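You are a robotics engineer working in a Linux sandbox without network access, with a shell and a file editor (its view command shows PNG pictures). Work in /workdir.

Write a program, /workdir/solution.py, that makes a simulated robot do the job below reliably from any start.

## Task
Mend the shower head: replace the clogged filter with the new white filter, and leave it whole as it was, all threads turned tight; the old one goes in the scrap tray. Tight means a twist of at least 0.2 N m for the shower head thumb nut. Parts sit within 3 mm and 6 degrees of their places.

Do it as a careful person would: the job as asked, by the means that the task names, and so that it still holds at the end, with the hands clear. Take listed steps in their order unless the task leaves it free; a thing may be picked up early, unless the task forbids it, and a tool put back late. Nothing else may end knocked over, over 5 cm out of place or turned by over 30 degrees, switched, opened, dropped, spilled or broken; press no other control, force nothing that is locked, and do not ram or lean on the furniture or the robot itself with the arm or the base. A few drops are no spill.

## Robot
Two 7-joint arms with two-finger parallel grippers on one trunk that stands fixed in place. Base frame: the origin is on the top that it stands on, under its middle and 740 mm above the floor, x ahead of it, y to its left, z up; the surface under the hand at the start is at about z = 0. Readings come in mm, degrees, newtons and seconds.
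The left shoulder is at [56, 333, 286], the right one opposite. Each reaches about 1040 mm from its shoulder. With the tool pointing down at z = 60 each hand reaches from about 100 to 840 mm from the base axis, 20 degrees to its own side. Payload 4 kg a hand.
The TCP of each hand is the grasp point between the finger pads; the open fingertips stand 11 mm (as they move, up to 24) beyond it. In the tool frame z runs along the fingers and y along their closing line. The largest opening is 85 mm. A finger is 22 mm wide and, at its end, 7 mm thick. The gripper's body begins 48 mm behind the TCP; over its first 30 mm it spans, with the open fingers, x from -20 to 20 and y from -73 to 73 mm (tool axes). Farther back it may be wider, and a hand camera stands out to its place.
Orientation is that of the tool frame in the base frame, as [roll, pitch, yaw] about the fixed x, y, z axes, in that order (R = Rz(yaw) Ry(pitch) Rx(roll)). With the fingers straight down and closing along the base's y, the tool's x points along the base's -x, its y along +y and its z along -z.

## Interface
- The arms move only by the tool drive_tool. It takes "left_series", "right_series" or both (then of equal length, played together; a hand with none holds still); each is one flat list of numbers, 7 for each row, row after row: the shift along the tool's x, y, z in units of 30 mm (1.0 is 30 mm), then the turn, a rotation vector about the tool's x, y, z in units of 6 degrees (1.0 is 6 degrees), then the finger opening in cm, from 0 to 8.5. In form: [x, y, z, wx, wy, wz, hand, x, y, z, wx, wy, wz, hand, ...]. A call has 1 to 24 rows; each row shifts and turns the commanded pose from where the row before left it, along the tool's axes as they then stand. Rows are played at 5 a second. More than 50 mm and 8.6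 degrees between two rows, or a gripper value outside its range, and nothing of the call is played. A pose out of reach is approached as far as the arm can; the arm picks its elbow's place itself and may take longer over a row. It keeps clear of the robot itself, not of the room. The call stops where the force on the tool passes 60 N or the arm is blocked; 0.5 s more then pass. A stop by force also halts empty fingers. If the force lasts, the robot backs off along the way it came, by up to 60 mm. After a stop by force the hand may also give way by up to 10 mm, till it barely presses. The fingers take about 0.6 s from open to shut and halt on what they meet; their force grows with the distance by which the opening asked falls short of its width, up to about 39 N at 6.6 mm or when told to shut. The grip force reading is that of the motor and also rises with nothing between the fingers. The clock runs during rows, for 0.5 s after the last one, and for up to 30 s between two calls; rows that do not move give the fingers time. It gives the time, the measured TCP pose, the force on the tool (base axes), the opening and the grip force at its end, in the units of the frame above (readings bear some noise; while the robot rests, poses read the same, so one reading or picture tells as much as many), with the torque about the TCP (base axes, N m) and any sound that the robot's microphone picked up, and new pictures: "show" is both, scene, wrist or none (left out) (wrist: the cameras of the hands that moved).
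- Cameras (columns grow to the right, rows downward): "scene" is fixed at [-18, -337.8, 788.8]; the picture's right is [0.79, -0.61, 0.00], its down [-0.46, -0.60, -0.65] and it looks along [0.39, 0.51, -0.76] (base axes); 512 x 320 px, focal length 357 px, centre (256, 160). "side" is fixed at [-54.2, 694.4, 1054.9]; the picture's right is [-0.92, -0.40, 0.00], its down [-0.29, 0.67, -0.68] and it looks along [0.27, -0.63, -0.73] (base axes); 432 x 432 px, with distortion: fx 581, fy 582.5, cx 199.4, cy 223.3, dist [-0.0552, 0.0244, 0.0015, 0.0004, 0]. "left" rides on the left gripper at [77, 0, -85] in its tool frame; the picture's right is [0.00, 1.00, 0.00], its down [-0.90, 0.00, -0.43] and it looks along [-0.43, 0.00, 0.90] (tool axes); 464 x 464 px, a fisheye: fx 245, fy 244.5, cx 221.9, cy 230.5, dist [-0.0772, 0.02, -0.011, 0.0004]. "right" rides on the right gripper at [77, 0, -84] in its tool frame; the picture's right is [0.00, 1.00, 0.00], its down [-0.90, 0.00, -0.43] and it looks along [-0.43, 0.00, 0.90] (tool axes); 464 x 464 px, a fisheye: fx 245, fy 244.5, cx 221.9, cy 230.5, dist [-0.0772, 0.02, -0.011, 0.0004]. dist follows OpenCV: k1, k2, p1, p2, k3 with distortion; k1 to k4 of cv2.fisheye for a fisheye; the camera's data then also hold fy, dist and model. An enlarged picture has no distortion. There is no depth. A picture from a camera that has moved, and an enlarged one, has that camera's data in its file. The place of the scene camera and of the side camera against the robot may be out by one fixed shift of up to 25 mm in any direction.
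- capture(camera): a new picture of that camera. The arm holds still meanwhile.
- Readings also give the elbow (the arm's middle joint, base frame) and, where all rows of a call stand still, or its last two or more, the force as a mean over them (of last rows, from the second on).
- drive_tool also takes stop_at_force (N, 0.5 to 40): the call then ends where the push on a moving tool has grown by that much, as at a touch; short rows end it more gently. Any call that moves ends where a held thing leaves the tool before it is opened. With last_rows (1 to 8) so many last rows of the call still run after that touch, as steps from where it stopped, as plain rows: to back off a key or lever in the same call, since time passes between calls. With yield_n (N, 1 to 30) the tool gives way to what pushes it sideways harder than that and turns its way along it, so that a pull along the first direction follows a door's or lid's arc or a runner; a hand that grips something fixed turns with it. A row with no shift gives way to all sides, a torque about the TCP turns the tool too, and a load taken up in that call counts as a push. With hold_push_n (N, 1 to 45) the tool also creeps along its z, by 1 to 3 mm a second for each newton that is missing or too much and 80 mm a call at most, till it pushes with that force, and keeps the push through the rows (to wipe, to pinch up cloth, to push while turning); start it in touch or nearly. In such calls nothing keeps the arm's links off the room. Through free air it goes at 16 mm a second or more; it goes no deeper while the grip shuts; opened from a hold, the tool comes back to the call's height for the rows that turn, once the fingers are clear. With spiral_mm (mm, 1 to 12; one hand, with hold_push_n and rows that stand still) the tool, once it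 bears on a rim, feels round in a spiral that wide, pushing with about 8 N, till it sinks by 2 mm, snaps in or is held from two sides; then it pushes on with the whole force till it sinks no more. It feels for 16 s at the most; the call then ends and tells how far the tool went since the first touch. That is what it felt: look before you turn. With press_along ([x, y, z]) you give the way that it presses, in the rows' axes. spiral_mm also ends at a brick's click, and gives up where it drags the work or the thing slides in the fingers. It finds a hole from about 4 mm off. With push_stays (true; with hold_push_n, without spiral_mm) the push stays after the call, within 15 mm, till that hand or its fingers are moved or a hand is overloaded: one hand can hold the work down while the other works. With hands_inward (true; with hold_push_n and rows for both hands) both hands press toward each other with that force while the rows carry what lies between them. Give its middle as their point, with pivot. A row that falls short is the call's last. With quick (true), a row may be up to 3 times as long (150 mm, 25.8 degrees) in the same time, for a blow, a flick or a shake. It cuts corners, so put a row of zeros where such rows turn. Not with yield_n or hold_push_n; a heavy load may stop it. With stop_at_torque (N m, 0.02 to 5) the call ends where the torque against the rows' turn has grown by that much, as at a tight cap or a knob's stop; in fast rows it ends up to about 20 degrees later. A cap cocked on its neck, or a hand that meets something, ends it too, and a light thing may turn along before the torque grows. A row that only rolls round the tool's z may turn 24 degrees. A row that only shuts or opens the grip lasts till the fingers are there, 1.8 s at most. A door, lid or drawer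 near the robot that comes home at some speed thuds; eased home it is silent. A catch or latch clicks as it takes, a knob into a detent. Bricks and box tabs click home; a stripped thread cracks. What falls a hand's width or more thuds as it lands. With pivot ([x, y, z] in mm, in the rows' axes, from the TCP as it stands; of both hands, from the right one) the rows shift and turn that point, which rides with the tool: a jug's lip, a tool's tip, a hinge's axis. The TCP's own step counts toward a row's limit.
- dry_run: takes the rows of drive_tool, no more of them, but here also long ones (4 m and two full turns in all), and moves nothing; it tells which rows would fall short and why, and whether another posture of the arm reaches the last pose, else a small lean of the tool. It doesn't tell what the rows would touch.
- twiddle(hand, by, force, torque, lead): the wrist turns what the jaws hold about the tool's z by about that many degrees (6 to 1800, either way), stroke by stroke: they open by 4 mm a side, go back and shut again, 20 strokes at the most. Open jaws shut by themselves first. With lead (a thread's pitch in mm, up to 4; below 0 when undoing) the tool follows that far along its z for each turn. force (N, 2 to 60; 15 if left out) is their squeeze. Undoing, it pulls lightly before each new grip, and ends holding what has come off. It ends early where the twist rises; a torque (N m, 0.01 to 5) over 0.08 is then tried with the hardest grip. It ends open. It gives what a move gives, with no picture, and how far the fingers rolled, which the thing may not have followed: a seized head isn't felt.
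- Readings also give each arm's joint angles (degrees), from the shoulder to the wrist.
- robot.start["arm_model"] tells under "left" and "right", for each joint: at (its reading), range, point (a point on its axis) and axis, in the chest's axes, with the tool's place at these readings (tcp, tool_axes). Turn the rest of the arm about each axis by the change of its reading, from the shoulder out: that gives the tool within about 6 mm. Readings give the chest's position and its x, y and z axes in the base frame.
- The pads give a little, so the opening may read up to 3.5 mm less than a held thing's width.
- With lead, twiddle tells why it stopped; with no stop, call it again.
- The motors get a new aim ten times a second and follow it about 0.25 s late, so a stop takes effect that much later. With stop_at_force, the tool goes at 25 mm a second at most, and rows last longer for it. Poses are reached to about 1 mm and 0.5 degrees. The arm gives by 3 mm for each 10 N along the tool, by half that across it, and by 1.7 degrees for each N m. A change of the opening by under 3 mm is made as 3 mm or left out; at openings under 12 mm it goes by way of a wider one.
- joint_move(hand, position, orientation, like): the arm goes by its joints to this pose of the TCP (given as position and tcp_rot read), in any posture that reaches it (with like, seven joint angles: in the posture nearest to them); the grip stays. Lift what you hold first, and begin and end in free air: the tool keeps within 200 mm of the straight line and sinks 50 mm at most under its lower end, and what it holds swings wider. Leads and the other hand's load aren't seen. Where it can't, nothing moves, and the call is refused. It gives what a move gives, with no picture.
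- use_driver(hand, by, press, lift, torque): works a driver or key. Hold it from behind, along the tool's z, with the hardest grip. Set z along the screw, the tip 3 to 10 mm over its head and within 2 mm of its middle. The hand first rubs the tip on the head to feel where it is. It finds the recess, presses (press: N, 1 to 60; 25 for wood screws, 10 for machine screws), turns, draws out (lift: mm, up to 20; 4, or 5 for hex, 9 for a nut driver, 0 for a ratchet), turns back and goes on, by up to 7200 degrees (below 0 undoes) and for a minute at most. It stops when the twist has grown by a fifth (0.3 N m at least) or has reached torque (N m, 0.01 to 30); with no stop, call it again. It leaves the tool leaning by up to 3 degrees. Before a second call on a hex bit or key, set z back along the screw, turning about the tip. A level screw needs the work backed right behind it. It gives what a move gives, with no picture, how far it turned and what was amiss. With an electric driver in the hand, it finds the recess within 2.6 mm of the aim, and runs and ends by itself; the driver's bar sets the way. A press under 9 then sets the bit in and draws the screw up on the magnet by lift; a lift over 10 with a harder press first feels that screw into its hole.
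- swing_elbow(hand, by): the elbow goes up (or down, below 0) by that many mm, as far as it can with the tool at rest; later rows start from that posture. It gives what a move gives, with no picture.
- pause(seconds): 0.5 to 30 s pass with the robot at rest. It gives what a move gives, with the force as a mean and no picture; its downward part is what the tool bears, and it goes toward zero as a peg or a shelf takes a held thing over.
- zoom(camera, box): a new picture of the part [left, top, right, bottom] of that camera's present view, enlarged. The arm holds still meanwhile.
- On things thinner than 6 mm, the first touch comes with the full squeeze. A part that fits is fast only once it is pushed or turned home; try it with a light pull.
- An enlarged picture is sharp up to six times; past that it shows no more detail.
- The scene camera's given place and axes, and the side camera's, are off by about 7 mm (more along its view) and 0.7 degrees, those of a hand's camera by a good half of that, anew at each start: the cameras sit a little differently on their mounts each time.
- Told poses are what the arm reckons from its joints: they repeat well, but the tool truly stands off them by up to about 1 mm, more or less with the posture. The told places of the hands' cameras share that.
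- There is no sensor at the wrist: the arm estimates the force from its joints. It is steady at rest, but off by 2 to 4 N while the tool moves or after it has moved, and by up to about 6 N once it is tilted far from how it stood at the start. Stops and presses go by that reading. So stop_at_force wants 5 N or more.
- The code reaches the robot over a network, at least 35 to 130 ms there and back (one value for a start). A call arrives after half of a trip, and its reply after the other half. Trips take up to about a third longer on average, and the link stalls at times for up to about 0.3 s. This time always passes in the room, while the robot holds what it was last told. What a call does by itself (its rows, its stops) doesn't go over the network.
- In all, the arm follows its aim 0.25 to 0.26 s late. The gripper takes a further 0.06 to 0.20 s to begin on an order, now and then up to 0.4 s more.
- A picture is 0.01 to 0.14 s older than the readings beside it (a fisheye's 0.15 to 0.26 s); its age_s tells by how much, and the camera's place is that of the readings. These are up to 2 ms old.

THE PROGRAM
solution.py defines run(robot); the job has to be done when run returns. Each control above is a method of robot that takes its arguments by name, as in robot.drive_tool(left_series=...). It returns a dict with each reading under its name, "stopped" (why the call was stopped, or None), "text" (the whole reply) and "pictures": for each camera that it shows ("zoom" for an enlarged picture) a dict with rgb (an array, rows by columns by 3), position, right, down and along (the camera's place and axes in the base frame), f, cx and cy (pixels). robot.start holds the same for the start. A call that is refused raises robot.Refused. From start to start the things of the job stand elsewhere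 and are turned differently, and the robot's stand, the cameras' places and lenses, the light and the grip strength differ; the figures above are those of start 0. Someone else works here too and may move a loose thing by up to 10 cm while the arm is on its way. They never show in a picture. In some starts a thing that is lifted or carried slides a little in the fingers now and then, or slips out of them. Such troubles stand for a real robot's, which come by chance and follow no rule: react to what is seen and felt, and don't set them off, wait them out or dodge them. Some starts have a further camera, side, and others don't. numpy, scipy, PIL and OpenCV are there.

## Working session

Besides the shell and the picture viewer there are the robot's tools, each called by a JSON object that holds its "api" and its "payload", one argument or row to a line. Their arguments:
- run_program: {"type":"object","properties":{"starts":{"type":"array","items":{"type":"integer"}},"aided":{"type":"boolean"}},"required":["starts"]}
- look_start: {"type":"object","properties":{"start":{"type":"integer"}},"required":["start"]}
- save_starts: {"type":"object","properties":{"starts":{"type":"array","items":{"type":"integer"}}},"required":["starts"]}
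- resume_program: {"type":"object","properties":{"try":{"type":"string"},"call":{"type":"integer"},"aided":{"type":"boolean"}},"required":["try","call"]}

Start 0 reads:
clock: 0.0
left_position: [436.1, 324.7, 339.4]
left_tcp_rot: [180.0, 0.1, 180.0]
left_contact_force: [0.0, -0.1, 0.1]
left_moment: [0.0, 0.0, 0.0]
left_width: 85.2
left_grip_force: 0.1
left_joint angles: [-53.0, 31.4, -87.7, 89.1, 31.5, 89.5, 145.4]
left_elbow: [180.0, 507.9, 648.0]
right_position: [453.0, -80.3, 324.5]
right_tcp_rot: [179.9, 0.0, 180.0]
right_contact_force: [-0.1, -0.1, 0.0]
right_moment: [0.08, 0.02, 0.03]
right_width: 85.2
right_grip_force: 0.0
right_joint angles: [20.4, 22.7, -18.4, 76.0, 7.0, 82.3, 141.6]
right_elbow: [212.1, -280.2, 675.0]
chest position: [-0.3, -0.1, 285.8]
chest axes: [[1.0, -0.0002, 0.0], [0.0002, 1.0, 0.0], [0.0, 0.0, 1.0]]
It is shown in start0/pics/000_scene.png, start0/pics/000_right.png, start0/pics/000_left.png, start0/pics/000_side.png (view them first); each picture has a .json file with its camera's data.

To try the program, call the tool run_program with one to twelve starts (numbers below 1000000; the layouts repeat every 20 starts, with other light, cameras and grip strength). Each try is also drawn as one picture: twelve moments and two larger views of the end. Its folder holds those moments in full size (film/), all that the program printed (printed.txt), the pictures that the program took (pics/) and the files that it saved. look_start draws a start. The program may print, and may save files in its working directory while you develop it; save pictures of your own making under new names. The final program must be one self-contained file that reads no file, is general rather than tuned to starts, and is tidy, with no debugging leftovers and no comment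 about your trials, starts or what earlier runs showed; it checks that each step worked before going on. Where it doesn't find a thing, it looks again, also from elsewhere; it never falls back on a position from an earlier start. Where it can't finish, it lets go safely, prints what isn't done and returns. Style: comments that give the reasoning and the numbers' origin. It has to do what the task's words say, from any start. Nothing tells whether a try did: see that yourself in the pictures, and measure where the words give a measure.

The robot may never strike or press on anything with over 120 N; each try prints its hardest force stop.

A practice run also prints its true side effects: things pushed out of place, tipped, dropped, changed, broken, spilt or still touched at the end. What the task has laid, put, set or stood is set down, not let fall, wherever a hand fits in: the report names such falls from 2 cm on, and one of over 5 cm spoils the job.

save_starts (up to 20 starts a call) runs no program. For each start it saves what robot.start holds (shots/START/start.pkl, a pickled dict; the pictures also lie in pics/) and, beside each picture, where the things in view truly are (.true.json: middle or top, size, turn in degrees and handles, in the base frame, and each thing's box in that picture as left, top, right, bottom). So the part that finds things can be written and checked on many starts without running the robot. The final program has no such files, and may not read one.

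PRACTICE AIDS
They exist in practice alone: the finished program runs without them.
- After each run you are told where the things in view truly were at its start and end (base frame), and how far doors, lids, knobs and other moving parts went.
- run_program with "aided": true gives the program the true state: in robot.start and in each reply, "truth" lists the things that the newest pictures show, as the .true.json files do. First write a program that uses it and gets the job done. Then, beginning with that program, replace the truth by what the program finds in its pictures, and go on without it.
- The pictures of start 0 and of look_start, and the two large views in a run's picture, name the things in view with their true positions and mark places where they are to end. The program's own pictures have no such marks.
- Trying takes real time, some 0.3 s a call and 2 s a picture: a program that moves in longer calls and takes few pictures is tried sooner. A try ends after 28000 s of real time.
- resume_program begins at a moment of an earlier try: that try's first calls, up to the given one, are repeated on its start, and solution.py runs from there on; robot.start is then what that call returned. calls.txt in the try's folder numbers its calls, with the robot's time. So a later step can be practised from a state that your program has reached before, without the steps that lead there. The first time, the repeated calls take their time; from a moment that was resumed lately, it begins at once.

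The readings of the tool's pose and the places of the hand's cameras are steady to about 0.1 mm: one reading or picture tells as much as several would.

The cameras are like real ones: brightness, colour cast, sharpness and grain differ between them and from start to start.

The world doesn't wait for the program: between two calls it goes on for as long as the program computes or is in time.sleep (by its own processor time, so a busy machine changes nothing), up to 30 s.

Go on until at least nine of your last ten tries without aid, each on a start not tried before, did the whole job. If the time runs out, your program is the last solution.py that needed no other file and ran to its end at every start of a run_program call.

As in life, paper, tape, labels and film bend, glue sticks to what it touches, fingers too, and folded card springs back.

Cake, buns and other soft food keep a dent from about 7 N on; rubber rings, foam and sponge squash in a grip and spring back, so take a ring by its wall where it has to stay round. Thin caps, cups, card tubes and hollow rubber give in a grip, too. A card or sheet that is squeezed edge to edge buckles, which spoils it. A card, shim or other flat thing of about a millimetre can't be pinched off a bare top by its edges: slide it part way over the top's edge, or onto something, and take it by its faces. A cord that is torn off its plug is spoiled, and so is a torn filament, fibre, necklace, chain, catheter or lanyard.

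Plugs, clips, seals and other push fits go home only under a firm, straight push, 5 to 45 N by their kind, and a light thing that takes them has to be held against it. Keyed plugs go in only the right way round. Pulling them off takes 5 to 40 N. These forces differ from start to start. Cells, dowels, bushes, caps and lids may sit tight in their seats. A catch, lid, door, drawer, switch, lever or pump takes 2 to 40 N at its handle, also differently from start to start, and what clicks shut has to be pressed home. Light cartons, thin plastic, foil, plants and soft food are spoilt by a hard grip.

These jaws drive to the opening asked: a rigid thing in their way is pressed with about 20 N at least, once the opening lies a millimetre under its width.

```bash
cd /workdir; ls -laR . | head -50; cat start0/pics/*.json
```

```text
.:
total 16
drwxr-xr-x  4 agent agent 4096 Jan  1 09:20 .
drwxr-xr-x 22 root  root  4096 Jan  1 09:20 ..
drwxr-xr-x  2 agent agent 4096 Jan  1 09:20 pics
drwxr-xr-x  3 agent agent 4096 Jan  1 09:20 start0

./pics:
total 8
drwxr-xr-x 2 agent agent 4096 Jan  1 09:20 .
drwxr-xr-x 4 agent agent 4096 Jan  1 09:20 ..

./start0:
total 12
drwxr-xr-x 3 agent agent 4096 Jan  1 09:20 .
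drwxr-xr-x 4 agent agent 4096 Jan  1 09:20 ..
drwxr-xr-x 2 agent agent 4096 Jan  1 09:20 pics

./start0/pics:
total 1020
drwxr-xr-x 2 agent agent   4096 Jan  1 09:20 .
drwxr-xr-x 3 agent agent   4096 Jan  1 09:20 ..
-rw-r--r-- 1 agent agent    268 Jan  1  1970 000_left.json
-rw-r--r-- 1 agent agent 249380 Jan  1  1970 000_left.png
-rw-r--r-- 1 agent agent    266 Jan  1  1970 000_right.json
-rw-r--r-- 1 agent agent 245107 Jan  1  1970 000_right.png
-rw-r--r-- 1 agent agent    196 Jan  1  1970 000_scene.json
-rw-r--r-- 1 agent agent 263121 Jan  1  1970 000_scene.png
-rw-r--r-- 1 agent agent    273 Jan  1  1970 000_side.json
-rw-r--r-- 1 agent agent 257599 Jan  1  1970 000_side.png
{"position": [359.7, 325.2, 424.6], "right": [-0.0009, 1.0, -0.0024], "down": [0.9015, 0.0019, 0.4329], "along": [0.4329, -0.0018, -0.9015], "f": 245.0, "cx": 221.9, "cy": 230.5, "fy": 244.5, "dist": [-0.0772, 0.02, -0.011, 0.0004], "model": "fisheye", "age_s": 0.158}{"position": [376.2, -79.8, 409.0], "right": [0.0005, 1.0, -0.0007], "down": [0.902, -0.0001, 0.4316], "along": [0.4316, -0.0008, -0.902], "f": 245.0, "cx": 221.9, "cy": 230.5, "fy": 244.5, "dist": [-0.0772, 0.02, -0.011, 0.0004], "model": "fisheye", "age_s": 0.154}{"position": [-18.0, -337.8, 788.8], "right": [0.7926, -0.6097, 0.0], "down": [-0.4649, -0.6043, -0.6471], "along": [0.3946, 0.5129, -0.7624], "f": 357.1, "cx": 256.0, "cy": 160.0, "age_s": 0.138}{"position": [-54.2, 694.4, 1054.9], "right": [-0.9187, -0.395, 0.0], "down": [-0.2884, 0.6707, -0.6834], "along": [0.2699, -0.6278, -0.7301], "f": 581.0, "cx": 199.4, "cy": 223.3, "fy": 582.5, "dist": [-0.0552, 0.0244, 0.0015, 0.0004, 0], "model": "radial", "age_s": 0.11}
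```

View /workdir/start0/pics/000_scene.png

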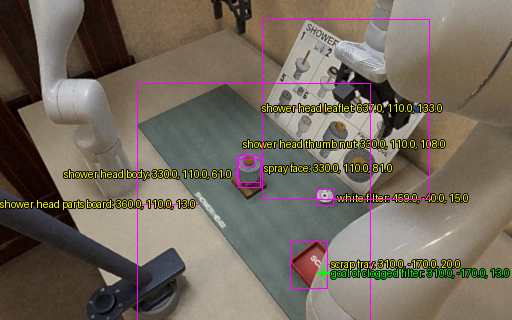

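View /workdir/start0/pics/000_right.png

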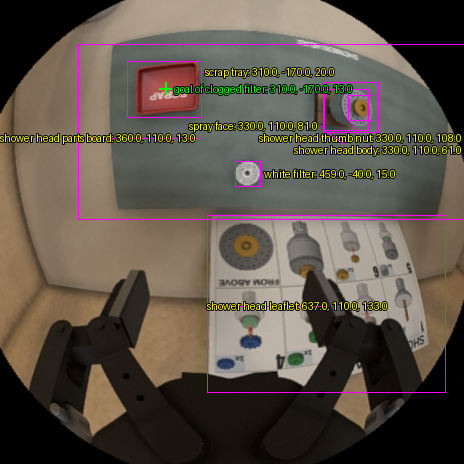

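View /workdir/start0/pics/000_left.png

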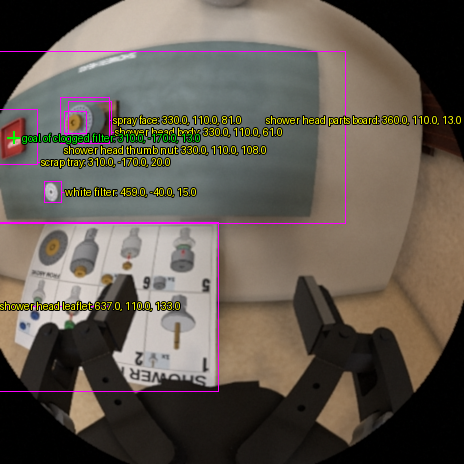

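View /workdir/start0/pics/000_side.png

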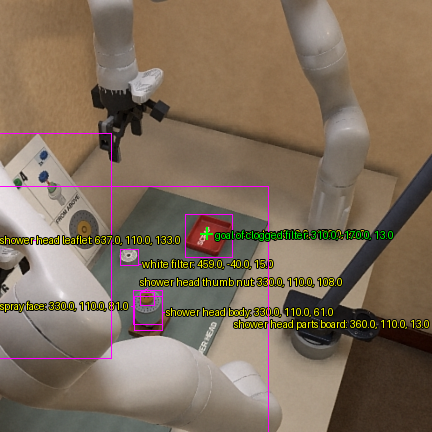

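{"api": "save_starts", "payload": {
  "starts": [0,1,2,3,4,5,6,7,8,9,10,11,12,13,14,15,16,17,18,19]
}}

```text
shots/0: start.pkl, pics/000_scene.true.json, pics/000_right.true.json, pics/000_left.true.json, pics/000_side.true.json
shots/1: start.pkl, pics/000_scene.true.json, pics/000_right.true.json, pics/000_left.true.json, pics/000_side.true.json
shots/2: start.pkl, pics/000_scene.true.json, pics/000_right.true.json, pics/000_left.true.json, pics/000_side.true.json
shots/3: start.pkl, pics/000_scene.true.json, pics/000_right.true.json, pics/000_left.true.json, pics/000_side.true.json
shots/4: start.pkl, pics/000_scene.true.json, pics/000_right.true.json, pics/000_left.true.json, pics/000_side.true.json
shots/5: start.pkl, pics/000_scene.true.json, pics/000_right.true.json, pics/000_left.true.json, pics/000_side.true.json
shots/6: start.pkl, pics/000_scene.true.json, pics/000_right.true.json, pics/000_left.true.json, pics/000_side.true.json
shots/7: start.pkl, pics/000_scene.true.json, pics/000_right.true.json, pics/000_left.true.json, pics/000_side.true.json
shots/8: start.pkl, pics/000_scene.true.json, pics/000_right.true.json, pics/000_left.true.json, pics/000_side.true.json
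shots/9: start.pkl, pics/000_scene.true.json, pics/000_right.true.json, pics/000_left.true.json, pics/000_side.true.json
shots/10: start.pkl, pics/000_scene.true.json, pics/000_right.true.json, pics/000_left.true.json, pics/000_side.true.json
shots/11: start.pkl, pics/000_scene.true.json, pics/000_right.true.json, pics/000_left.true.json, pics/000_side.true.json
shots/12: start.pkl, pics/000_scene.true.json, pics/000_right.true.json, pics/000_left.true.json, pics/000_side.true.json
shots/13: start.pkl, pics/000_scene.true.json, pics/000_right.true.json, pics/000_left.true.json, pics/000_side.true.json
shots/14: start.pkl, pics/000_scene.true.json, pics/000_right.true.json, pics/000_left.true.json, pics/000_side.true.json
shots/15: start.pkl, pics/000_scene.true.json, pics/000_right.true.json, pics/000_left.true.json, pics/000_side.true.json
shots/16: start.pkl, pics/000_scene.true.json, pics/000_right.true.json, pics/000_left.true.json, pics/000_side.true.json
shots/17: start.pkl, pics/000_scene.true.json, pics/000_right.true.json, pics/000_left.true.json, pics/000_side.true.json
shots/18: start.pkl, pics/000_scene.true.json, pics/000_right.true.json, pics/000_left.true.json, pics/000_side.true.json
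shots/19: start.pkl, pics/000_scene.true.json, pics/000_right.true.json, pics/000_left.true.json, pics/000_side.true.json
```

```bash
cd /workdir; ls -R shots/0; cat shots/0/pics/000_right.true.json; echo; python3 -c "
import pickle
d=pickle.load(open('shots/0/start.pkl','rb'))
for k,v in d.items():
    if k=='pictures':
        for c,p in v.items(): print(c,{a:(b if a!='rgb' else b.shape) for a,b in p.items()})
    else: print(k,v)
"; nproc; free -g; python3 -c "import cv2,scipy,numpy;print(cv2.__version__,scipy.__version__,numpy.__version__)"; pip list 2>/dev/null
```

```text
shots/0:
pics
start.pkl

shots/0/pics:
000_left.json
000_left.png
000_left.true.json
000_right.json
000_right.png
000_right.true.json
000_scene.json
000_scene.png
000_scene.true.json
000_side.json
000_side.png
000_side.true.json
{"time_s": 0.0, "things": [{"name": "white filter", "centre": [459.0, -40.0, 15.0], "size": [40.0, 38.0, 12.0], "yaw": -8.0, "tilt": 0, "foot_top_z": [9.0, 21.0], "box": [235, 161, 260, 186]}, {"name": "spray face", "centre": [330.0, 110.0, 81.0], "size": [56.0, 55.0, 40.0], "yaw": -90.0, "tilt": 0, "foot_top_z": [61.0, 101.0], "box": [324, 82, 378, 132]}, {"name": "shower head thumb nut", "centre": [330.0, 110.0, 108.0], "size": [27.0, 27.0, 14.0], "yaw": -90.0, "tilt": 0, "foot_top_z": [101.0, 115.0], "box": [348, 95, 373, 120]}, {"name": "scrap tray", "top": [310.0, -170.0, 13.0], "size": [94.0, 79.0], "yaw": -90.0}, {"name": "scrap tray", "centre": [310.0, -170.0, 20.0], "size": [100.0, 85.0, 22.0], "yaw": -90.0, "tilt": 0, "foot_top_z": [9.0, 31.0], "box": [127, 61, 201, 117]}, {"name": "shower head leaflet", "centre": [637.0, 110.0, 133.0], "size": [420.0, 193.0, 265.0], "yaw": -90.0, "tilt": 0, "foot_top_z": [0.0, 265.0], "box": [207, 215, 445, 392]}, {"name": "shower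 head body", "centre": [330.0, 110.0, 61.0], "size": [56.0, 56.0, 103.0], "yaw": -90.0, "tilt": 0, "foot_top_z": [9.0, 112.0], "box": [323, 89, 368, 130]}, {"name": "shower head parts board", "centre": [360.0, 110.0, 13.0], "size": [780.0, 330.0, 26.0], "yaw": -90.0, "tilt": 0, "foot_top_z": [0.0, 26.0], "box": [78, 44, 471, 219]}]}
stopped None
text clock: 0.0
left_position: [436.1, 324.7, 339.4]
left_tcp_rot: [180.0, 0.1, 180.0]
left_contact_force: [0.0, -0.1, 0.1]
left_moment: [0.0, 0.0, 0.0]
left_width: 85.2
left_grip_force: 0.1
left_joint angles: [-53.0, 31.4, -87.7, 89.1, 31.5, 89.5, 145.4]
left_elbow: [180.0, 507.9, 648.0]
right_position: [453.0, -80.3, 324.5]
right_tcp_rot: [179.9, 0.0, 180.0]
right_contact_force: [-0.1, -0.1, 0.0]
right_moment: [0.08, 0.02, 0.03]
right_width: 85.2
right_grip_force: 0.0
right_joint angles: [20.4, 22.7, -18.4, 76.0, 7.0, 82.3, 141.6]
right_elbow: [212.1, -280.2, 675.0]
chest position: [-0.3, -0.1, 285.8]
chest axes: [[1.0, -0.0002, 0.0], [0.0002, 1.0, 0.0], [0.0, 0.0, 1.0]]
clock 0.0
left_position [436.1, 324.7, 339.4]
left_tcp_rot [180.0, 0.1, 180.0]
left_contact_force [0.0, -0.1, 0.1]
left_moment [0.0, 0.0, 0.0]
left_width 85.2
left_grip_force 0.1
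left_joint angles [-53.0, 31.4, -87.7, 89.1, 31.5, 89.5, 145.4]
left_elbow [180.0, 507.9, 648.0]
right_position [453.0, -80.3, 324.5]
right_tcp_rot [179.9, 0.0, 180.0]
right_contact_force [-0.1, -0.1, 0.0]
right_moment [0.08, 0.02, 0.03]
right_width 85.2
right_grip_force 0.0
right_joint angles [20.4, 22.7, -18.4, 76.0, 7.0, 82.3, 141.6]
right_elbow [212.1, -280.2, 675.0]
chest position [-0.3, -0.1, 285.8]
chest axes [[1.0, -0.0002, 0.0], [0.0002, 1.0, 0.0], [0.0, 0.0, 1.0]]
scene {'position': array([ -18. , -337.8,  788.8]), 'right': array([ 0.7926, -0.6097,  0.    ]), 'down': array([-0.4649, -0.6043, -0.6471]), 'along': array([ 0.3946,  0.5129, -0.7624]), 'f': 357.1, 'cx': 256.0, 'cy': 160.0, 'age_s': 0.138, 'rgb': (320, 512, 3)}
right {'position': array([376.2, -79.8, 409. ]), 'right': array([ 5.e-04,  1.e+00, -7.e-04]), 'down': array([ 9.020e-01, -1.000e-04,  4.316e-01]), 'along': array([ 4.316e-01, -8.000e-04, -9.020e-01]), 'f': 245.0, 'cx': 221.9, 'cy': 230.5, 'fy': 244.5, 'dist': array([-0.0772,  0.02  , -0.011 ,  0.0004]), 'model': 'fisheye', 'age_s': 0.154, 'rgb': (464, 464, 3)}
left {'position': array([359.7, 325.2, 424.6]), 'right': array([-9.0e-04,  1.0e+00, -2.4e-03]), 'down': array([0.9015, 0.0019, 0.4329]), 'along': array([ 0.4329, -0.0018, -0.9015]), 'f': 245.0, 'cx': 221.9, 'cy': 230.5, 'fy': 244.5, 'dist': array([-0.0772,  0.02  , -0.011 ,  0.0004]), 'model': 'fisheye', 'age_s': 0.158, 'rgb': (464, 464, 3)}
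side {'position': array([ -54.2,  694.4, 1054.9]), 'right': array([-0.9187, -0.395 ,  0.    ]), 'down': array([-0.2884,  0.6707, -0.6834]), 'along': array([ 0.2699, -0.6278, -0.7301]), 'f': 581.0, 'cx': 199.4, 'cy': 223.3, 'fy': 582.5, 'dist': array([-0.0552,  0.0244,  0.0015,  0.0004,  0.    ]), 'model': 'radial', 'age_s': 0.11, 'rgb': (432, 432, 3)}
arm_model {'left': {'at': [-53.03, 31.44, -87.68, 89.08, 31.47, 89.48, 145.45], 'range': [[-175.0, 175.0], [-126.0, 126.0], [-175.0, 175.0], [2.0, 145.0], [-175.0, 175.0], [-117.0, 117.0], [-175.0, 175.0]], 'point': [[60.0, 330.0, -128.3], [55.7, 333.2, 0.0], [116.6, 424.7, 179.5], [179.5, 507.9, 362.3], [348.2, 385.3, 364.1], [435.4, 325.2, 363.3], [435.6, 325.0, 195.9]], 'axis': [[0.0, 0.0, -1.0], [-0.7989, 0.6014, 0.0], [0.3137, 0.4167, 0.8532], [0.4804, 0.7054, -0.5212], [0.824, -0.5666, -0.0075], [0.5666, 0.824, 0.001], [0.0019, -0.0001, -1.0]], 'slides': [False, False, False, False, False, False, False], 'tcp': [435.9, 325.0, 53.8], 'tool_axes': [[-1.0, -0.0006, -0.0019], [-0.0006, 1.0, -0.0001], [0.0019, -0.0001, -1.0]]}, 'right': {'at': [20.36, 22.7, -18.44, 76.02, 7.02, 82.3, 141.58], 'range': [[-175.0, 175.0], [-126.0, 126.0], [-175.0, 175.0], [2.0, 145.0], [-175.0, 175.0], [-117.0, 117.0], [-175.0, 175.0]], 'point': [[60.0, -330.0, -128.3], [61.9, -335.0, 0.0], [140.2, -312.8, 194.1], [212.5, -279.5, 389.0], [370.6, -146.1, 362.1], [452.7, -80.8, 348.1], [452.7, -80.4, 180.6]], 'axis': [[0.0, 0.0, 1.0], [-0.3479, 0.9375, 0.0], [-0.3619, -0.1343, -0.9225], [-0.6036, 0.7879, 0.1221], [-0.7768, -0.6156, 0.1325], [-0.621, 0.7838, 0.0009], [-0.0006, -0.0017, 1.0]], 'slides': [False, False, False, False, False, False, False], 'tcp': [452.8, -80.1, 38.6], 'tool_axes': [[-1.0, 0.0006, -0.0006], [0.0006, 1.0, 0.0017], [0.0006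, 0.0017, -1.0]]}}
2
               total        used        free      shared  buff/cache   available
Mem:               3           0           3           0           0           3
Swap:              0           0           0
4.12.0 1.16.1 2.3.5
```

```bash
cd /workdir; python3 -c "
import pickle,json,glob
for s in range(20):
    d=pickle.load(open(f'shots/{s}/start.pkl','rb'))
    print('---',s,list(d['pictures'].keys()),d['left_position'],d['right_position'],d['left_tcp_rot'],d['right_tcp_rot'],d['chest position'])
    seen={}
    for f in glob.glob(f'shots/{s}/pics/*.true.json'):
        t=json.load(open(f))
        for o in (t if isinstance(t,list) else t.get('things',t)):
            seen[o['name']]={k:v for k,v in o.items() if k not in('name','box')}
    for k in sorted(seen): print('   ',k,seen[k])
"
```

```text
--- 0 ['scene', 'right', 'left', 'side'] [436.1, 324.7, 339.4] [453.0, -80.3, 324.5] [180.0, 0.1, 180.0] [179.9, 0.0, 180.0] [-0.3, -0.1, 285.8]
    scrap tray {'centre': [310.0, -170.0, 20.0], 'size': [100.0, 85.0, 22.0], 'yaw': -90.0, 'tilt': 0, 'foot_top_z': [9.0, 31.0]}
    shower head body {'centre': [330.0, 110.0, 61.0], 'size': [56.0, 56.0, 103.0], 'yaw': -90.0, 'tilt': 0, 'foot_top_z': [9.0, 112.0]}
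    shower head leaflet {'centre': [637.0, 110.0, 133.0], 'size': [420.0, 193.0, 265.0], 'yaw': -90.0, 'tilt': 0, 'foot_top_z': [0.0, 265.0]}
    shower head parts board {'centre': [360.0, 110.0, 13.0], 'size': [780.0, 330.0, 26.0], 'yaw': -90.0, 'tilt': 0, 'foot_top_z': [0.0, 26.0]}
    shower head thumb nut {'centre': [330.0, 110.0, 108.0], 'size': [27.0, 27.0, 14.0], 'yaw': -90.0, 'tilt': 0, 'foot_top_z': [101.0, 115.0]}
    spray face {'centre': [330.0, 110.0, 81.0], 'size': [56.0, 55.0, 40.0], 'yaw': -90.0, 'tilt': 0, 'foot_top_z': [61.0, 101.0]}
    white filter {'centre': [459.0, -40.0, 15.0], 'size': [40.0, 38.0, 12.0], 'yaw': -8.0, 'tilt': 0, 'foot_top_z': [9.0, 21.0]}
--- 1 ['scene', 'right', 'left', 'side'] [462.7, 430.9, 304.3] [374.9, 37.0, 340.0] [179.9, 0.0, 180.0] [179.9, 0.1, 179.9] [0.0, 0.0, 285.9]
    scrap tray {'centre': [310.0, -70.0, 20.0], 'size': [100.0, 85.0, 22.0], 'yaw': -90.0, 'tilt': 0, 'foot_top_z': [9.0, 31.0]}
    shower head body {'centre': [330.0, 210.0, 61.0], 'size': [56.0, 56.0, 103.0], 'yaw': -90.0, 'tilt': 0, 'foot_top_z': [9.0, 112.0]}
    shower head leaflet {'centre': [645.0, 253.0, 133.0], 'size': [420.0, 193.0, 265.0], 'yaw': -89.0, 'tilt': 0, 'foot_top_z': [0.0, 265.0]}
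    shower head parts board {'centre': [360.0, 210.0, 13.0], 'size': [780.0, 330.0, 26.0], 'yaw': -90.0, 'tilt': 0, 'foot_top_z': [0.0, 26.0]}
    shower head thumb nut {'centre': [330.0, 210.0, 108.0], 'size': [27.0, 27.0, 14.0], 'yaw': -90.0, 'tilt': 0, 'foot_top_z': [101.0, 115.0]}
    spray face {'centre': [330.0, 210.0, 81.0], 'size': [56.0, 55.0, 40.0], 'yaw': -90.0, 'tilt': 0, 'foot_top_z': [61.0, 101.0]}
    white filter {'centre': [433.0, -13.0, 15.0], 'size': [40.0, 38.0, 12.0], 'yaw': 17.0, 'tilt': 0, 'foot_top_z': [9.0, 21.0]}
--- 2 ['scene', 'right', 'left', 'side'] [402.3, 220.4, 307.3] [369.6, -69.2, 376.5] [179.9, 0.1, -180.0] [179.9, 0.0, -179.9] [-0.2, 0.0, 285.9]
    scrap tray {'centre': [310.0, -170.0, 20.0], 'size': [100.0, 85.0, 22.0], 'yaw': -90.0, 'tilt': 0, 'foot_top_z': [9.0, 31.0]}
    shower head body {'centre': [330.0, 110.0, 61.0], 'size': [56.0, 56.0, 103.0], 'yaw': -90.0, 'tilt': 0, 'foot_top_z': [9.0, 112.0]}
    shower head leaflet {'centre': [639.0, 123.0, 133.0], 'size': [420.0, 193.0, 265.0], 'yaw': -91.0, 'tilt': 0, 'foot_top_z': [0.0, 265.0]}
    shower head parts board {'centre': [360.0, 110.0, 13.0], 'size': [780.0, 330.0, 26.0], 'yaw': -90.0, 'tilt': 0, 'foot_top_z': [0.0, 26.0]}
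    shower head thumb nut {'centre': [330.0, 110.0, 108.0], 'size': [27.0, 27.0, 14.0], 'yaw': -90.0, 'tilt': 0, 'foot_top_z': [101.0, 115.0]}
    spray face {'centre': [330.0, 110.0, 81.0], 'size': [56.0, 55.0, 40.0], 'yaw': -90.0, 'tilt': 0, 'foot_top_z': [61.0, 101.0]}
    white filter {'centre': [400.0, -111.0, 15.0], 'size': [40.0, 38.0, 12.0], 'yaw': -39.0, 'tilt': 0, 'foot_top_z': [9.0, 21.0]}
--- 3 ['scene', 'right', 'left', 'side'] [444.8, 378.4, 374.6] [373.5, -45.3, 335.0] [180.0, 0.1, 179.9] [-180.0, 0.1, -180.0] [-0.1, -0.1, 285.7]
    scrap tray {'centre': [310.0, -120.0, 20.0], 'size': [100.0, 85.0, 22.0], 'yaw': -90.0, 'tilt': 0, 'foot_top_z': [9.0, 31.0]}
    shower head body {'centre': [330.0, 160.0, 61.0], 'size': [56.0, 56.0, 103.0], 'yaw': -90.0, 'tilt': 0, 'foot_top_z': [9.0, 112.0]}
    shower head leaflet {'centre': [637.0, 160.0, 133.0], 'size': [420.0, 193.0, 265.0], 'yaw': -90.0, 'tilt': 0, 'foot_top_z': [0.0, 265.0]}
    shower head parts board {'centre': [360.0, 160.0, 13.0], 'size': [780.0, 330.0, 26.0], 'yaw': -90.0, 'tilt': 0, 'foot_top_z': [0.0, 26.0]}
    shower head thumb nut {'centre': [330.0, 160.0, 108.0], 'size': [27.0, 27.0, 14.0], 'yaw': -90.0, 'tilt': 0, 'foot_top_z': [101.0, 115.0]}
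    spray face {'centre': [330.0, 160.0, 81.0], 'size': [56.0, 55.0, 40.0], 'yaw': -90.0, 'tilt': 0, 'foot_top_z': [61.0, 101.0]}
    white filter {'centre': [347.0, -28.0, 15.0], 'size': [40.0, 38.0, 12.0], 'yaw': 96.0, 'tilt': 0, 'foot_top_z': [9.0, 21.0]}
--- 4 ['scene', 'right', 'left', 'side'] [497.4, 365.8, 281.3] [536.1, -88.7, 284.4] [-180.0, 0.1, 179.9] [-180.0, 0.0, -180.0] [-0.1, -0.2, 285.5]
    scrap tray {'centre': [310.0, -120.0, 20.0], 'size': [100.0, 85.0, 22.0], 'yaw': -90.0, 'tilt': 0, 'foot_top_z': [9.0, 31.0]}
    shower head body {'centre': [330.0, 160.0, 61.0], 'size': [56.0, 56.0, 103.0], 'yaw': -90.0, 'tilt': 0, 'foot_top_z': [9.0, 112.0]}
    shower head leaflet {'centre': [644.0, 193.0, 133.0], 'size': [420.0, 193.0, 265.0], 'yaw': -89.0, 'tilt': 0, 'foot_top_z': [0.0, 265.0]}
    shower head parts board {'centre': [360.0, 160.0, 13.0], 'size': [780.0, 330.0, 26.0], 'yaw': -90.0, 'tilt': 0, 'foot_top_z': [0.0, 26.0]}
    shower head thumb nut {'centre': [330.0, 160.0, 108.0], 'size': [27.0, 27.0, 14.0], 'yaw': -90.0, 'tilt': 0, 'foot_top_z': [101.0, 115.0]}
    spray face {'centre': [330.0, 160.0, 81.0], 'size': [56.0, 55.0, 40.0], 'yaw': -90.0, 'tilt': 0, 'foot_top_z': [61.0, 101.0]}
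    white filter {'centre': [468.0, -30.0, 15.0], 'size': [40.0, 38.0, 12.0], 'yaw': 45.0, 'tilt': 0, 'foot_top_z': [9.0, 21.0]}
--- 5 ['scene', 'right', 'left', 'side'] [365.2, 280.8, 369.1] [375.5, -25.4, 308.0] [-179.9, 0.1, -179.8] [-180.0, 0.0, -180.0] [0.3, 0.1, 285.7]
    scrap tray {'centre': [260.0, -120.0, 20.0], 'size': [100.0, 85.0, 22.0], 'yaw': -90.0, 'tilt': 0, 'foot_top_z': [9.0, 31.0]}
    shower head body {'centre': [280.0, 160.0, 61.0], 'size': [56.0, 56.0, 103.0], 'yaw': -90.0, 'tilt': 0, 'foot_top_z': [9.0, 112.0]}
    shower head leaflet {'centre': [589.0, 123.0, 133.0], 'size': [420.0, 193.0, 265.0], 'yaw': -90.0, 'tilt': 0, 'foot_top_z': [0.0, 265.0]}
    shower head parts board {'centre': [310.0, 160.0, 13.0], 'size': [780.0, 330.0, 26.0], 'yaw': -90.0, 'tilt': 0, 'foot_top_z': [0.0, 26.0]}
    shower head thumb nut {'centre': [280.0, 160.0, 108.0], 'size': [27.0, 27.0, 14.0], 'yaw': -90.0, 'tilt': 0, 'foot_top_z': [101.0, 115.0]}
    spray face {'centre': [280.0, 160.0, 81.0], 'size': [56.0, 55.0, 40.0], 'yaw': -90.0, 'tilt': 0, 'foot_top_z': [61.0, 101.0]}
    white filter {'centre': [343.0, -36.0, 15.0], 'size': [40.0, 38.0, 12.0], 'yaw': -126.0, 'tilt': 0, 'foot_top_z': [9.0, 21.0]}
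--- 6 ['scene', 'right', 'left', 'side'] [426.6, 336.7, 304.6] [375.9, 0.2, 283.4] [180.0, 0.1, -180.0] [180.0, 0.0, -179.8] [0.0, -0.3, 285.8]
    scrap tray {'centre': [310.0, -120.0, 20.0], 'size': [100.0, 85.0, 22.0], 'yaw': -90.0, 'tilt': 0, 'foot_top_z': [9.0, 31.0]}
    shower head body {'centre': [330.0, 160.0, 61.0], 'size': [56.0, 56.0, 103.0], 'yaw': -90.0, 'tilt': 0, 'foot_top_z': [9.0, 112.0]}
    shower head leaflet {'centre': [643.0, 146.0, 133.0], 'size': [420.0, 193.0, 265.0], 'yaw': -90.0, 'tilt': 0, 'foot_top_z': [0.0, 265.0]}
    shower head parts board {'centre': [360.0, 160.0, 13.0], 'size': [780.0, 330.0, 26.0], 'yaw': -90.0, 'tilt': 0, 'foot_top_z': [0.0, 26.0]}
    shower head thumb nut {'centre': [330.0, 160.0, 108.0], 'size': [27.0, 27.0, 14.0], 'yaw': -90.0, 'tilt': 0, 'foot_top_z': [101.0, 115.0]}
    spray face {'centre': [330.0, 160.0, 81.0], 'size': [56.0, 55.0, 40.0], 'yaw': -90.0, 'tilt': 0, 'foot_top_z': [61.0, 101.0]}
    white filter {'centre': [329.0, -7.0, 15.0], 'size': [40.0, 38.0, 12.0], 'yaw': -12.0, 'tilt': 0, 'foot_top_z': [9.0, 21.0]}
--- 7 ['scene', 'right', 'left', 'side'] [454.0, 432.9, 371.0] [376.3, -9.0, 278.6] [-180.0, 0.0, -180.0] [-180.0, 0.0, 180.0] [-0.1, -0.1, 285.8]
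    scrap tray {'centre': [310.0, -120.0, 20.0], 'size': [100.0, 85.0, 22.0], 'yaw': -90.0, 'tilt': 0, 'foot_top_z': [9.0, 31.0]}
    shower head body {'centre': [330.0, 160.0, 61.0], 'size': [56.0, 56.0, 103.0], 'yaw': -90.0, 'tilt': 0, 'foot_top_z': [9.0, 112.0]}
    shower head leaflet {'centre': [647.0, 213.0, 133.0], 'size': [420.0, 193.0, 265.0], 'yaw': -90.0, 'tilt': 0, 'foot_top_z': [0.0, 265.0]}
    shower head parts board {'centre': [360.0, 160.0, 13.0], 'size': [780.0, 330.0, 26.0], 'yaw': -90.0, 'tilt': 0, 'foot_top_z': [0.0, 26.0]}
    shower head thumb nut {'centre': [330.0, 160.0, 108.0], 'size': [27.0, 27.0, 14.0], 'yaw': -90.0, 'tilt': 0, 'foot_top_z': [101.0, 115.0]}
    spray face {'centre': [330.0, 160.0, 81.0], 'size': [56.0, 55.0, 40.0], 'yaw': -90.0, 'tilt': 0, 'foot_top_z': [61.0, 101.0]}
    white filter {'centre': [415.0, -55.0, 15.0], 'size': [40.0, 38.0, 12.0], 'yaw': -5.0, 'tilt': 0, 'foot_top_z': [9.0, 21.0]}
--- 8 ['scene', 'right', 'left', 'side'] [471.4, 391.7, 313.1] [375.8, -19.7, 300.1] [-179.9, 0.1, -180.0] [-180.0, 0.0, 179.9] [-0.1, 0.2, 285.7]
    scrap tray {'centre': [310.0, -120.0, 20.0], 'size': [100.0, 85.0, 22.0], 'yaw': -90.0, 'tilt': 0, 'foot_top_z': [9.0, 31.0]}
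    shower head body {'centre': [330.0, 160.0, 61.0], 'size': [56.0, 56.0, 103.0], 'yaw': -90.0, 'tilt': 0, 'foot_top_z': [9.0, 112.0]}
    shower head leaflet {'centre': [637.0, 160.0, 133.0], 'size': [420.0, 193.0, 265.0], 'yaw': -90.0, 'tilt': 0, 'foot_top_z': [0.0, 265.0]}
    shower head parts board {'centre': [360.0, 160.0, 13.0], 'size': [780.0, 330.0, 26.0], 'yaw': -90.0, 'tilt': 0, 'foot_top_z': [0.0, 26.0]}
    shower head thumb nut {'centre': [330.0, 160.0, 108.0], 'size': [27.0, 27.0, 14.0], 'yaw': -90.0, 'tilt': 0, 'foot_top_z': [101.0, 115.0]}
    spray face {'centre': [330.0, 160.0, 81.0], 'size': [56.0, 55.0, 40.0], 'yaw': -90.0, 'tilt': 0, 'foot_top_z': [61.0, 101.0]}
    white filter {'centre': [421.0, -9.0, 15.0], 'size': [40.0, 38.0, 12.0], 'yaw': 148.0, 'tilt': 0, 'foot_top_z': [9.0, 21.0]}
--- 9 ['scene', 'right', 'left', 'side'] [502.5, 374.9, 285.3] [372.7, -49.3, 305.5] [180.0, 0.0, 180.0] [-180.0, 0.0, -179.8] [-0.1, 0.1, 285.8]
    scrap tray {'centre': [260.0, -170.0, 20.0], 'size': [100.0, 85.0, 22.0], 'yaw': -90.0, 'tilt': 0, 'foot_top_z': [9.0, 31.0]}
    shower head body {'centre': [280.0, 110.0, 61.0], 'size': [56.0, 56.0, 103.0], 'yaw': -90.0, 'tilt': 0, 'foot_top_z': [9.0, 112.0]}
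    shower head leaflet {'centre': [593.0, 62.0, 133.0], 'size': [420.0, 193.0, 265.0], 'yaw': -90.0, 'tilt': 0, 'foot_top_z': [0.0, 265.0]}
    shower head parts board {'centre': [310.0, 110.0, 13.0], 'size': [780.0, 330.0, 26.0], 'yaw': -90.0, 'tilt': 0, 'foot_top_z': [0.0, 26.0]}
    shower head thumb nut {'centre': [280.0, 110.0, 108.0], 'size': [27.0, 27.0, 14.0], 'yaw': -90.0, 'tilt': 0, 'foot_top_z': [101.0, 115.0]}
    spray face {'centre': [280.0, 110.0, 81.0], 'size': [56.0, 55.0, 40.0], 'yaw': -90.0, 'tilt': 0, 'foot_top_z': [61.0, 101.0]}
    white filter {'centre': [399.0, -68.0, 15.0], 'size': [40.0, 38.0, 12.0], 'yaw': -29.0, 'tilt': 0, 'foot_top_z': [9.0, 21.0]}
--- 10 ['scene', 'right', 'left', 'side'] [454.6, 457.4, 320.9] [376.0, -3.4, 373.8] [180.0, 0.1, 179.9] [-180.0, 0.1, 180.0] [-0.2, 0.2, 285.8]
    scrap tray {'centre': [310.0, -70.0, 20.0], 'size': [100.0, 85.0, 22.0], 'yaw': -90.0, 'tilt': 0, 'foot_top_z': [9.0, 31.0]}
    shower head body {'centre': [330.0, 210.0, 61.0], 'size': [56.0, 56.0, 103.0], 'yaw': -90.0, 'tilt': 0, 'foot_top_z': [9.0, 112.0]}
    shower head leaflet {'centre': [637.0, 210.0, 133.0], 'size': [420.0, 193.0, 265.0], 'yaw': -90.0, 'tilt': 0, 'foot_top_z': [0.0, 265.0]}
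    shower head parts board {'centre': [360.0, 210.0, 13.0], 'size': [780.0, 330.0, 26.0], 'yaw': -90.0, 'tilt': 0, 'foot_top_z': [0.0, 26.0]}
    shower head thumb nut {'centre': [330.0, 210.0, 108.0], 'size': [27.0, 27.0, 14.0], 'yaw': -90.0, 'tilt': 0, 'foot_top_z': [101.0, 115.0]}
    spray face {'centre': [330.0, 210.0, 81.0], 'size': [56.0, 55.0, 40.0], 'yaw': -90.0, 'tilt': 0, 'foot_top_z': [61.0, 101.0]}
    white filter {'centre': [450.0, 42.0, 15.0], 'size': [40.0, 38.0, 12.0], 'yaw': -34.0, 'tilt': 0, 'foot_top_z': [9.0, 21.0]}
--- 11 ['scene', 'right', 'left', 'side'] [455.3, 296.8, 314.3] [365.1, -91.2, 342.2] [180.0, 0.0, 180.0] [-180.0, 0.0, 180.0] [-0.1, -0.2, 285.9]
    scrap tray {'centre': [310.0, -170.0, 20.0], 'size': [100.0, 85.0, 22.0], 'yaw': -90.0, 'tilt': 0, 'foot_top_z': [9.0, 31.0]}
    shower head body {'centre': [330.0, 110.0, 61.0], 'size': [56.0, 56.0, 103.0], 'yaw': -90.0, 'tilt': 0, 'foot_top_z': [9.0, 112.0]}
    shower head leaflet {'centre': [637.0, 110.0, 133.0], 'size': [420.0, 193.0, 265.0], 'yaw': -90.0, 'tilt': 0, 'foot_top_z': [0.0, 265.0]}
    shower head parts board {'centre': [360.0, 110.0, 13.0], 'size': [780.0, 330.0, 26.0], 'yaw': -90.0, 'tilt': 0, 'foot_top_z': [0.0, 26.0]}
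    shower head thumb nut {'centre': [330.0, 110.0, 108.0], 'size': [27.0, 27.0, 14.0], 'yaw': -90.0, 'tilt': 0, 'foot_top_z': [101.0, 115.0]}
    spray face {'centre': [330.0, 110.0, 81.0], 'size': [56.0, 55.0, 40.0], 'yaw': -90.0, 'tilt': 0, 'foot_top_z': [61.0, 101.0]}
    white filter {'centre': [416.0, -36.0, 15.0], 'size': [40.0, 38.0, 12.0], 'yaw': -64.0, 'tilt': 0, 'foot_top_z': [9.0, 21.0]}
--- 12 ['scene', 'right', 'left', 'side'] [451.4, 303.6, 308.9] [376.0, -13.6, 366.7] [-180.0, 0.1, 180.0] [180.0, 0.0, -180.0] [0.1, 0.0, 285.7]
    scrap tray {'centre': [310.0, -120.0, 20.0], 'size': [100.0, 85.0, 22.0], 'yaw': -90.0, 'tilt': 0, 'foot_top_z': [9.0, 31.0]}
    shower head body {'centre': [330.0, 160.0, 61.0], 'size': [56.0, 56.0, 103.0], 'yaw': -90.0, 'tilt': 0, 'foot_top_z': [9.0, 112.0]}
    shower head leaflet {'centre': [646.0, 135.0, 133.0], 'size': [420.0, 193.0, 265.0], 'yaw': -89.0, 'tilt': 0, 'foot_top_z': [0.0, 265.0]}
    shower head parts board {'centre': [360.0, 160.0, 13.0], 'size': [780.0, 330.0, 26.0], 'yaw': -90.0, 'tilt': 0, 'foot_top_z': [0.0, 26.0]}
    shower head thumb nut {'centre': [330.0, 160.0, 108.0], 'size': [27.0, 27.0, 14.0], 'yaw': -90.0, 'tilt': 0, 'foot_top_z': [101.0, 115.0]}
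    spray face {'centre': [330.0, 160.0, 81.0], 'size': [56.0, 55.0, 40.0], 'yaw': -90.0, 'tilt': 0, 'foot_top_z': [61.0, 101.0]}
    white filter {'centre': [401.0, -64.0, 15.0], 'size': [40.0, 38.0, 12.0], 'yaw': -36.0, 'tilt': 0, 'foot_top_z': [9.0, 21.0]}
--- 13 ['scene', 'right', 'left', 'side'] [466.7, 401.3, 346.4] [372.0, -55.5, 320.4] [-180.0, 0.0, -180.0] [179.9, 0.0, 179.9] [0.1, 0.2, 286.0]
    scrap tray {'centre': [310.0, -120.0, 20.0], 'size': [100.0, 85.0, 22.0], 'yaw': -90.0, 'tilt': 0, 'foot_top_z': [9.0, 31.0]}
    shower head body {'centre': [330.0, 160.0, 61.0], 'size': [56.0, 56.0, 103.0], 'yaw': -90.0, 'tilt': 0, 'foot_top_z': [9.0, 112.0]}
    shower head leaflet {'centre': [642.0, 122.0, 133.0], 'size': [420.0, 193.0, 265.0], 'yaw': -89.0, 'tilt': 0, 'foot_top_z': [0.0, 265.0]}
    shower head parts board {'centre': [360.0, 160.0, 13.0], 'size': [780.0, 330.0, 26.0], 'yaw': -90.0, 'tilt': 0, 'foot_top_z': [0.0, 26.0]}
    shower head thumb nut {'centre': [330.0, 160.0, 108.0], 'size': [27.0, 27.0, 14.0], 'yaw': -90.0, 'tilt': 0, 'foot_top_z': [101.0, 115.0]}
    spray face {'centre': [330.0, 160.0, 81.0], 'size': [56.0, 55.0, 40.0], 'yaw': -90.0, 'tilt': 0, 'foot_top_z': [61.0, 101.0]}
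    white filter {'centre': [338.0, -10.0, 15.0], 'size': [40.0, 38.0, 12.0], 'yaw': 123.0, 'tilt': 0, 'foot_top_z': [9.0, 21.0]}
--- 14 ['scene', 'right', 'left', 'side'] [401.3, 224.1, 343.6] [369.5, -74.8, 381.3] [-180.0, 0.0, -180.0] [-180.0, 0.1, 179.9] [-0.0, -0.1, 285.8]
    scrap tray {'centre': [260.0, -170.0, 20.0], 'size': [100.0, 85.0, 22.0], 'yaw': -90.0, 'tilt': 0, 'foot_top_z': [9.0, 31.0]}
    shower head body {'centre': [280.0, 110.0, 61.0], 'size': [56.0, 56.0, 103.0], 'yaw': -90.0, 'tilt': 0, 'foot_top_z': [9.0, 112.0]}
    shower head leaflet {'centre': [594.0, 145.0, 133.0], 'size': [420.0, 193.0, 265.0], 'yaw': -91.0, 'tilt': 0, 'foot_top_z': [0.0, 265.0]}
    shower head parts board {'centre': [310.0, 110.0, 13.0], 'size': [780.0, 330.0, 26.0], 'yaw': -90.0, 'tilt': 0, 'foot_top_z': [0.0, 26.0]}
    shower head thumb nut {'centre': [280.0, 110.0, 108.0], 'size': [27.0, 27.0, 14.0], 'yaw': -90.0, 'tilt': 0, 'foot_top_z': [101.0, 115.0]}
    spray face {'centre': [280.0, 110.0, 81.0], 'size': [56.0, 55.0, 40.0], 'yaw': -90.0, 'tilt': 0, 'foot_top_z': [61.0, 101.0]}
    white filter {'centre': [307.0, -82.0, 15.0], 'size': [40.0, 38.0, 12.0], 'yaw': -26.0, 'tilt': 0, 'foot_top_z': [9.0, 21.0]}
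--- 15 ['scene', 'right', 'left', 'side'] [511.5, 382.9, 327.8] [366.2, -87.3, 364.7] [180.0, 0.0, -179.9] [179.9, 0.0, 179.9] [0.0, -0.0, 285.9]
    scrap tray {'centre': [310.0, -170.0, 20.0], 'size': [100.0, 85.0, 22.0], 'yaw': -90.0, 'tilt': 0, 'foot_top_z': [9.0, 31.0]}
    shower head body {'centre': [330.0, 110.0, 61.0], 'size': [56.0, 56.0, 103.0], 'yaw': -90.0, 'tilt': 0, 'foot_top_z': [9.0, 112.0]}
    shower head leaflet {'centre': [637.0, 110.0, 133.0], 'size': [420.0, 193.0, 265.0], 'yaw': -90.0, 'tilt': 0, 'foot_top_z': [0.0, 265.0]}
    shower head parts board {'centre': [360.0, 110.0, 13.0], 'size': [780.0, 330.0, 26.0], 'yaw': -90.0, 'tilt': 0, 'foot_top_z': [0.0, 26.0]}
    shower head thumb nut {'centre': [330.0, 110.0, 108.0], 'size': [27.0, 27.0, 14.0], 'yaw': -90.0, 'tilt': 0, 'foot_top_z': [101.0, 115.0]}
    spray face {'centre': [330.0, 110.0, 81.0], 'size': [56.0, 55.0, 40.0], 'yaw': -90.0, 'tilt': 0, 'foot_top_z': [61.0, 101.0]}
    white filter {'centre': [403.0, -73.0, 15.0], 'size': [40.0, 38.0, 12.0], 'yaw': -73.0, 'tilt': 0, 'foot_top_z': [9.0, 21.0]}
--- 16 ['scene', 'right', 'left', 'side'] [504.4, 373.1, 280.9] [375.4, -24.8, 287.0] [-180.0, 0.0, -179.9] [-180.0, 0.0, -180.0] [0.2, 0.1, 285.9]
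    scrap tray {'centre': [310.0, -120.0, 20.0], 'size': [100.0, 85.0, 22.0], 'yaw': -90.0, 'tilt': 0, 'foot_top_z': [9.0, 31.0]}
    shower head body {'centre': [330.0, 160.0, 61.0], 'size': [56.0, 56.0, 103.0], 'yaw': -90.0, 'tilt': 0, 'foot_top_z': [9.0, 112.0]}
    shower head leaflet {'centre': [637.0, 160.0, 133.0], 'size': [420.0, 193.0, 265.0], 'yaw': -90.0, 'tilt': 0, 'foot_top_z': [0.0, 265.0]}
    shower head parts board {'centre': [360.0, 160.0, 13.0], 'size': [780.0, 330.0, 26.0], 'yaw': -90.0, 'tilt': 0, 'foot_top_z': [0.0, 26.0]}
    shower head thumb nut {'centre': [330.0, 160.0, 108.0], 'size': [27.0, 27.0, 14.0], 'yaw': -90.0, 'tilt': 0, 'foot_top_z': [101.0, 115.0]}
    spray face {'centre': [330.0, 160.0, 81.0], 'size': [56.0, 55.0, 40.0], 'yaw': -90.0, 'tilt': 0, 'foot_top_z': [61.0, 101.0]}
    white filter {'centre': [465.0, 0.0, 15.0], 'size': [40.0, 38.0, 12.0], 'yaw': 61.0, 'tilt': 0, 'foot_top_z': [9.0, 21.0]}
--- 17 ['scene', 'right', 'left', 'side'] [441.2, 316.6, 319.0] [373.7, -42.6, 329.9] [179.6, 0.2, 179.7] [180.0, 0.0, -180.0] [0.1, 0.1, 285.9]
    scrap tray {'centre': [310.0, -120.0, 20.0], 'size': [100.0, 85.0, 22.0], 'yaw': -90.0, 'tilt': 0, 'foot_top_z': [9.0, 31.0]}
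    shower head body {'centre': [330.0, 160.0, 61.0], 'size': [56.0, 56.0, 103.0], 'yaw': -90.0, 'tilt': 0, 'foot_top_z': [9.0, 112.0]}
    shower head leaflet {'centre': [646.0, 141.0, 133.0], 'size': [420.0, 193.0, 265.0], 'yaw': -90.0, 'tilt': 0, 'foot_top_z': [0.0, 265.0]}
    shower head parts board {'centre': [360.0, 160.0, 13.0], 'size': [780.0, 330.0, 26.0], 'yaw': -90.0, 'tilt': 0, 'foot_top_z': [0.0, 26.0]}
    shower head thumb nut {'centre': [330.0, 160.0, 108.0], 'size': [27.0, 27.0, 14.0], 'yaw': -90.0, 'tilt': 0, 'foot_top_z': [101.0, 115.0]}
    spray face {'centre': [330.0, 160.0, 81.0], 'size': [56.0, 55.0, 40.0], 'yaw': -90.0, 'tilt': 0, 'foot_top_z': [61.0, 101.0]}
    white filter {'centre': [428.0, -5.0, 15.0], 'size': [40.0, 38.0, 12.0], 'yaw': 177.0, 'tilt': 0, 'foot_top_z': [9.0, 21.0]}
--- 18 ['scene', 'right', 'left', 'side'] [329.2, 182.0, 371.0] [437.3, -141.2, 302.8] [180.0, 0.0, 179.9] [179.9, 0.0, -180.0] [-0.1, -0.3, 285.6]
    scrap tray {'centre': [260.0, -170.0, 20.0], 'size': [100.0, 85.0, 22.0], 'yaw': -90.0, 'tilt': 0, 'foot_top_z': [9.0, 31.0]}
    shower head body {'centre': [280.0, 110.0, 61.0], 'size': [56.0, 56.0, 103.0], 'yaw': -90.0, 'tilt': 0, 'foot_top_z': [9.0, 112.0]}
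    shower head leaflet {'centre': [587.0, 110.0, 133.0], 'size': [420.0, 193.0, 265.0], 'yaw': -90.0, 'tilt': 0, 'foot_top_z': [0.0, 265.0]}
    shower head parts board {'centre': [310.0, 110.0, 13.0], 'size': [780.0, 330.0, 26.0], 'yaw': -90.0, 'tilt': 0, 'foot_top_z': [0.0, 26.0]}
    shower head thumb nut {'centre': [280.0, 110.0, 108.0], 'size': [27.0, 27.0, 14.0], 'yaw': -90.0, 'tilt': 0, 'foot_top_z': [101.0, 115.0]}
    spray face {'centre': [280.0, 110.0, 81.0], 'size': [56.0, 55.0, 40.0], 'yaw': -90.0, 'tilt': 0, 'foot_top_z': [61.0, 101.0]}
    white filter {'centre': [270.0, -72.0, 15.0], 'size': [40.0, 38.0, 12.0], 'yaw': -13.0, 'tilt': 0, 'foot_top_z': [9.0, 21.0]}
--- 19 ['scene', 'right', 'left', 'side'] [419.5, 513.8, 300.5] [375.0, 32.8, 290.8] [-180.0, 0.1, 180.0] [-180.0, 0.0, 180.0] [-0.1, -0.1, 285.8]
    scrap tray {'centre': [310.0, -20.0, 20.0], 'size': [100.0, 85.0, 22.0], 'yaw': -90.0, 'tilt': 0, 'foot_top_z': [9.0, 31.0]}
    shower head body {'centre': [330.0, 260.0, 61.0], 'size': [56.0, 56.0, 103.0], 'yaw': -90.0, 'tilt': 0, 'foot_top_z': [9.0, 112.0]}
    shower head leaflet {'centre': [637.0, 260.0, 133.0], 'size': [420.0, 193.0, 265.0], 'yaw': -90.0, 'tilt': 0, 'foot_top_z': [0.0, 265.0]}
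    shower head parts board {'centre': [360.0, 260.0, 13.0], 'size': [780.0, 330.0, 26.0], 'yaw': -90.0, 'tilt': 0, 'foot_top_z': [0.0, 26.0]}
    shower head thumb nut {'centre': [330.0, 260.0, 108.0], 'size': [27.0, 27.0, 14.0], 'yaw': -90.0, 'tilt': 0, 'foot_top_z': [101.0, 115.0]}
    spray face {'centre': [330.0, 260.0, 81.0], 'size': [56.0, 55.0, 40.0], 'yaw': -90.0, 'tilt': 0, 'foot_top_z': [61.0, 101.0]}
    white filter {'centre': [320.0, 68.0, 15.0], 'size': [40.0, 38.0, 12.0], 'yaw': 65.0, 'tilt': 0, 'foot_top_z': [9.0, 21.0]}
```

```bash
cd /workdir; python3 -c "
import pickle,numpy as np
from PIL import Image
for cam,n in (('scene',4),('right',4)):
    ims=[pickle.load(open(f'shots/{s}/start.pkl','rb'))['pictures'][cam]['rgb'] for s in range(12)]
    rows=[np.hstack(ims[i:i+n]) for i in range(0,12,n)]
    Image.fromarray(np.vstack(rows)).save(f'pics/m_{cam}.png')
"
```

```text
(no output)
```

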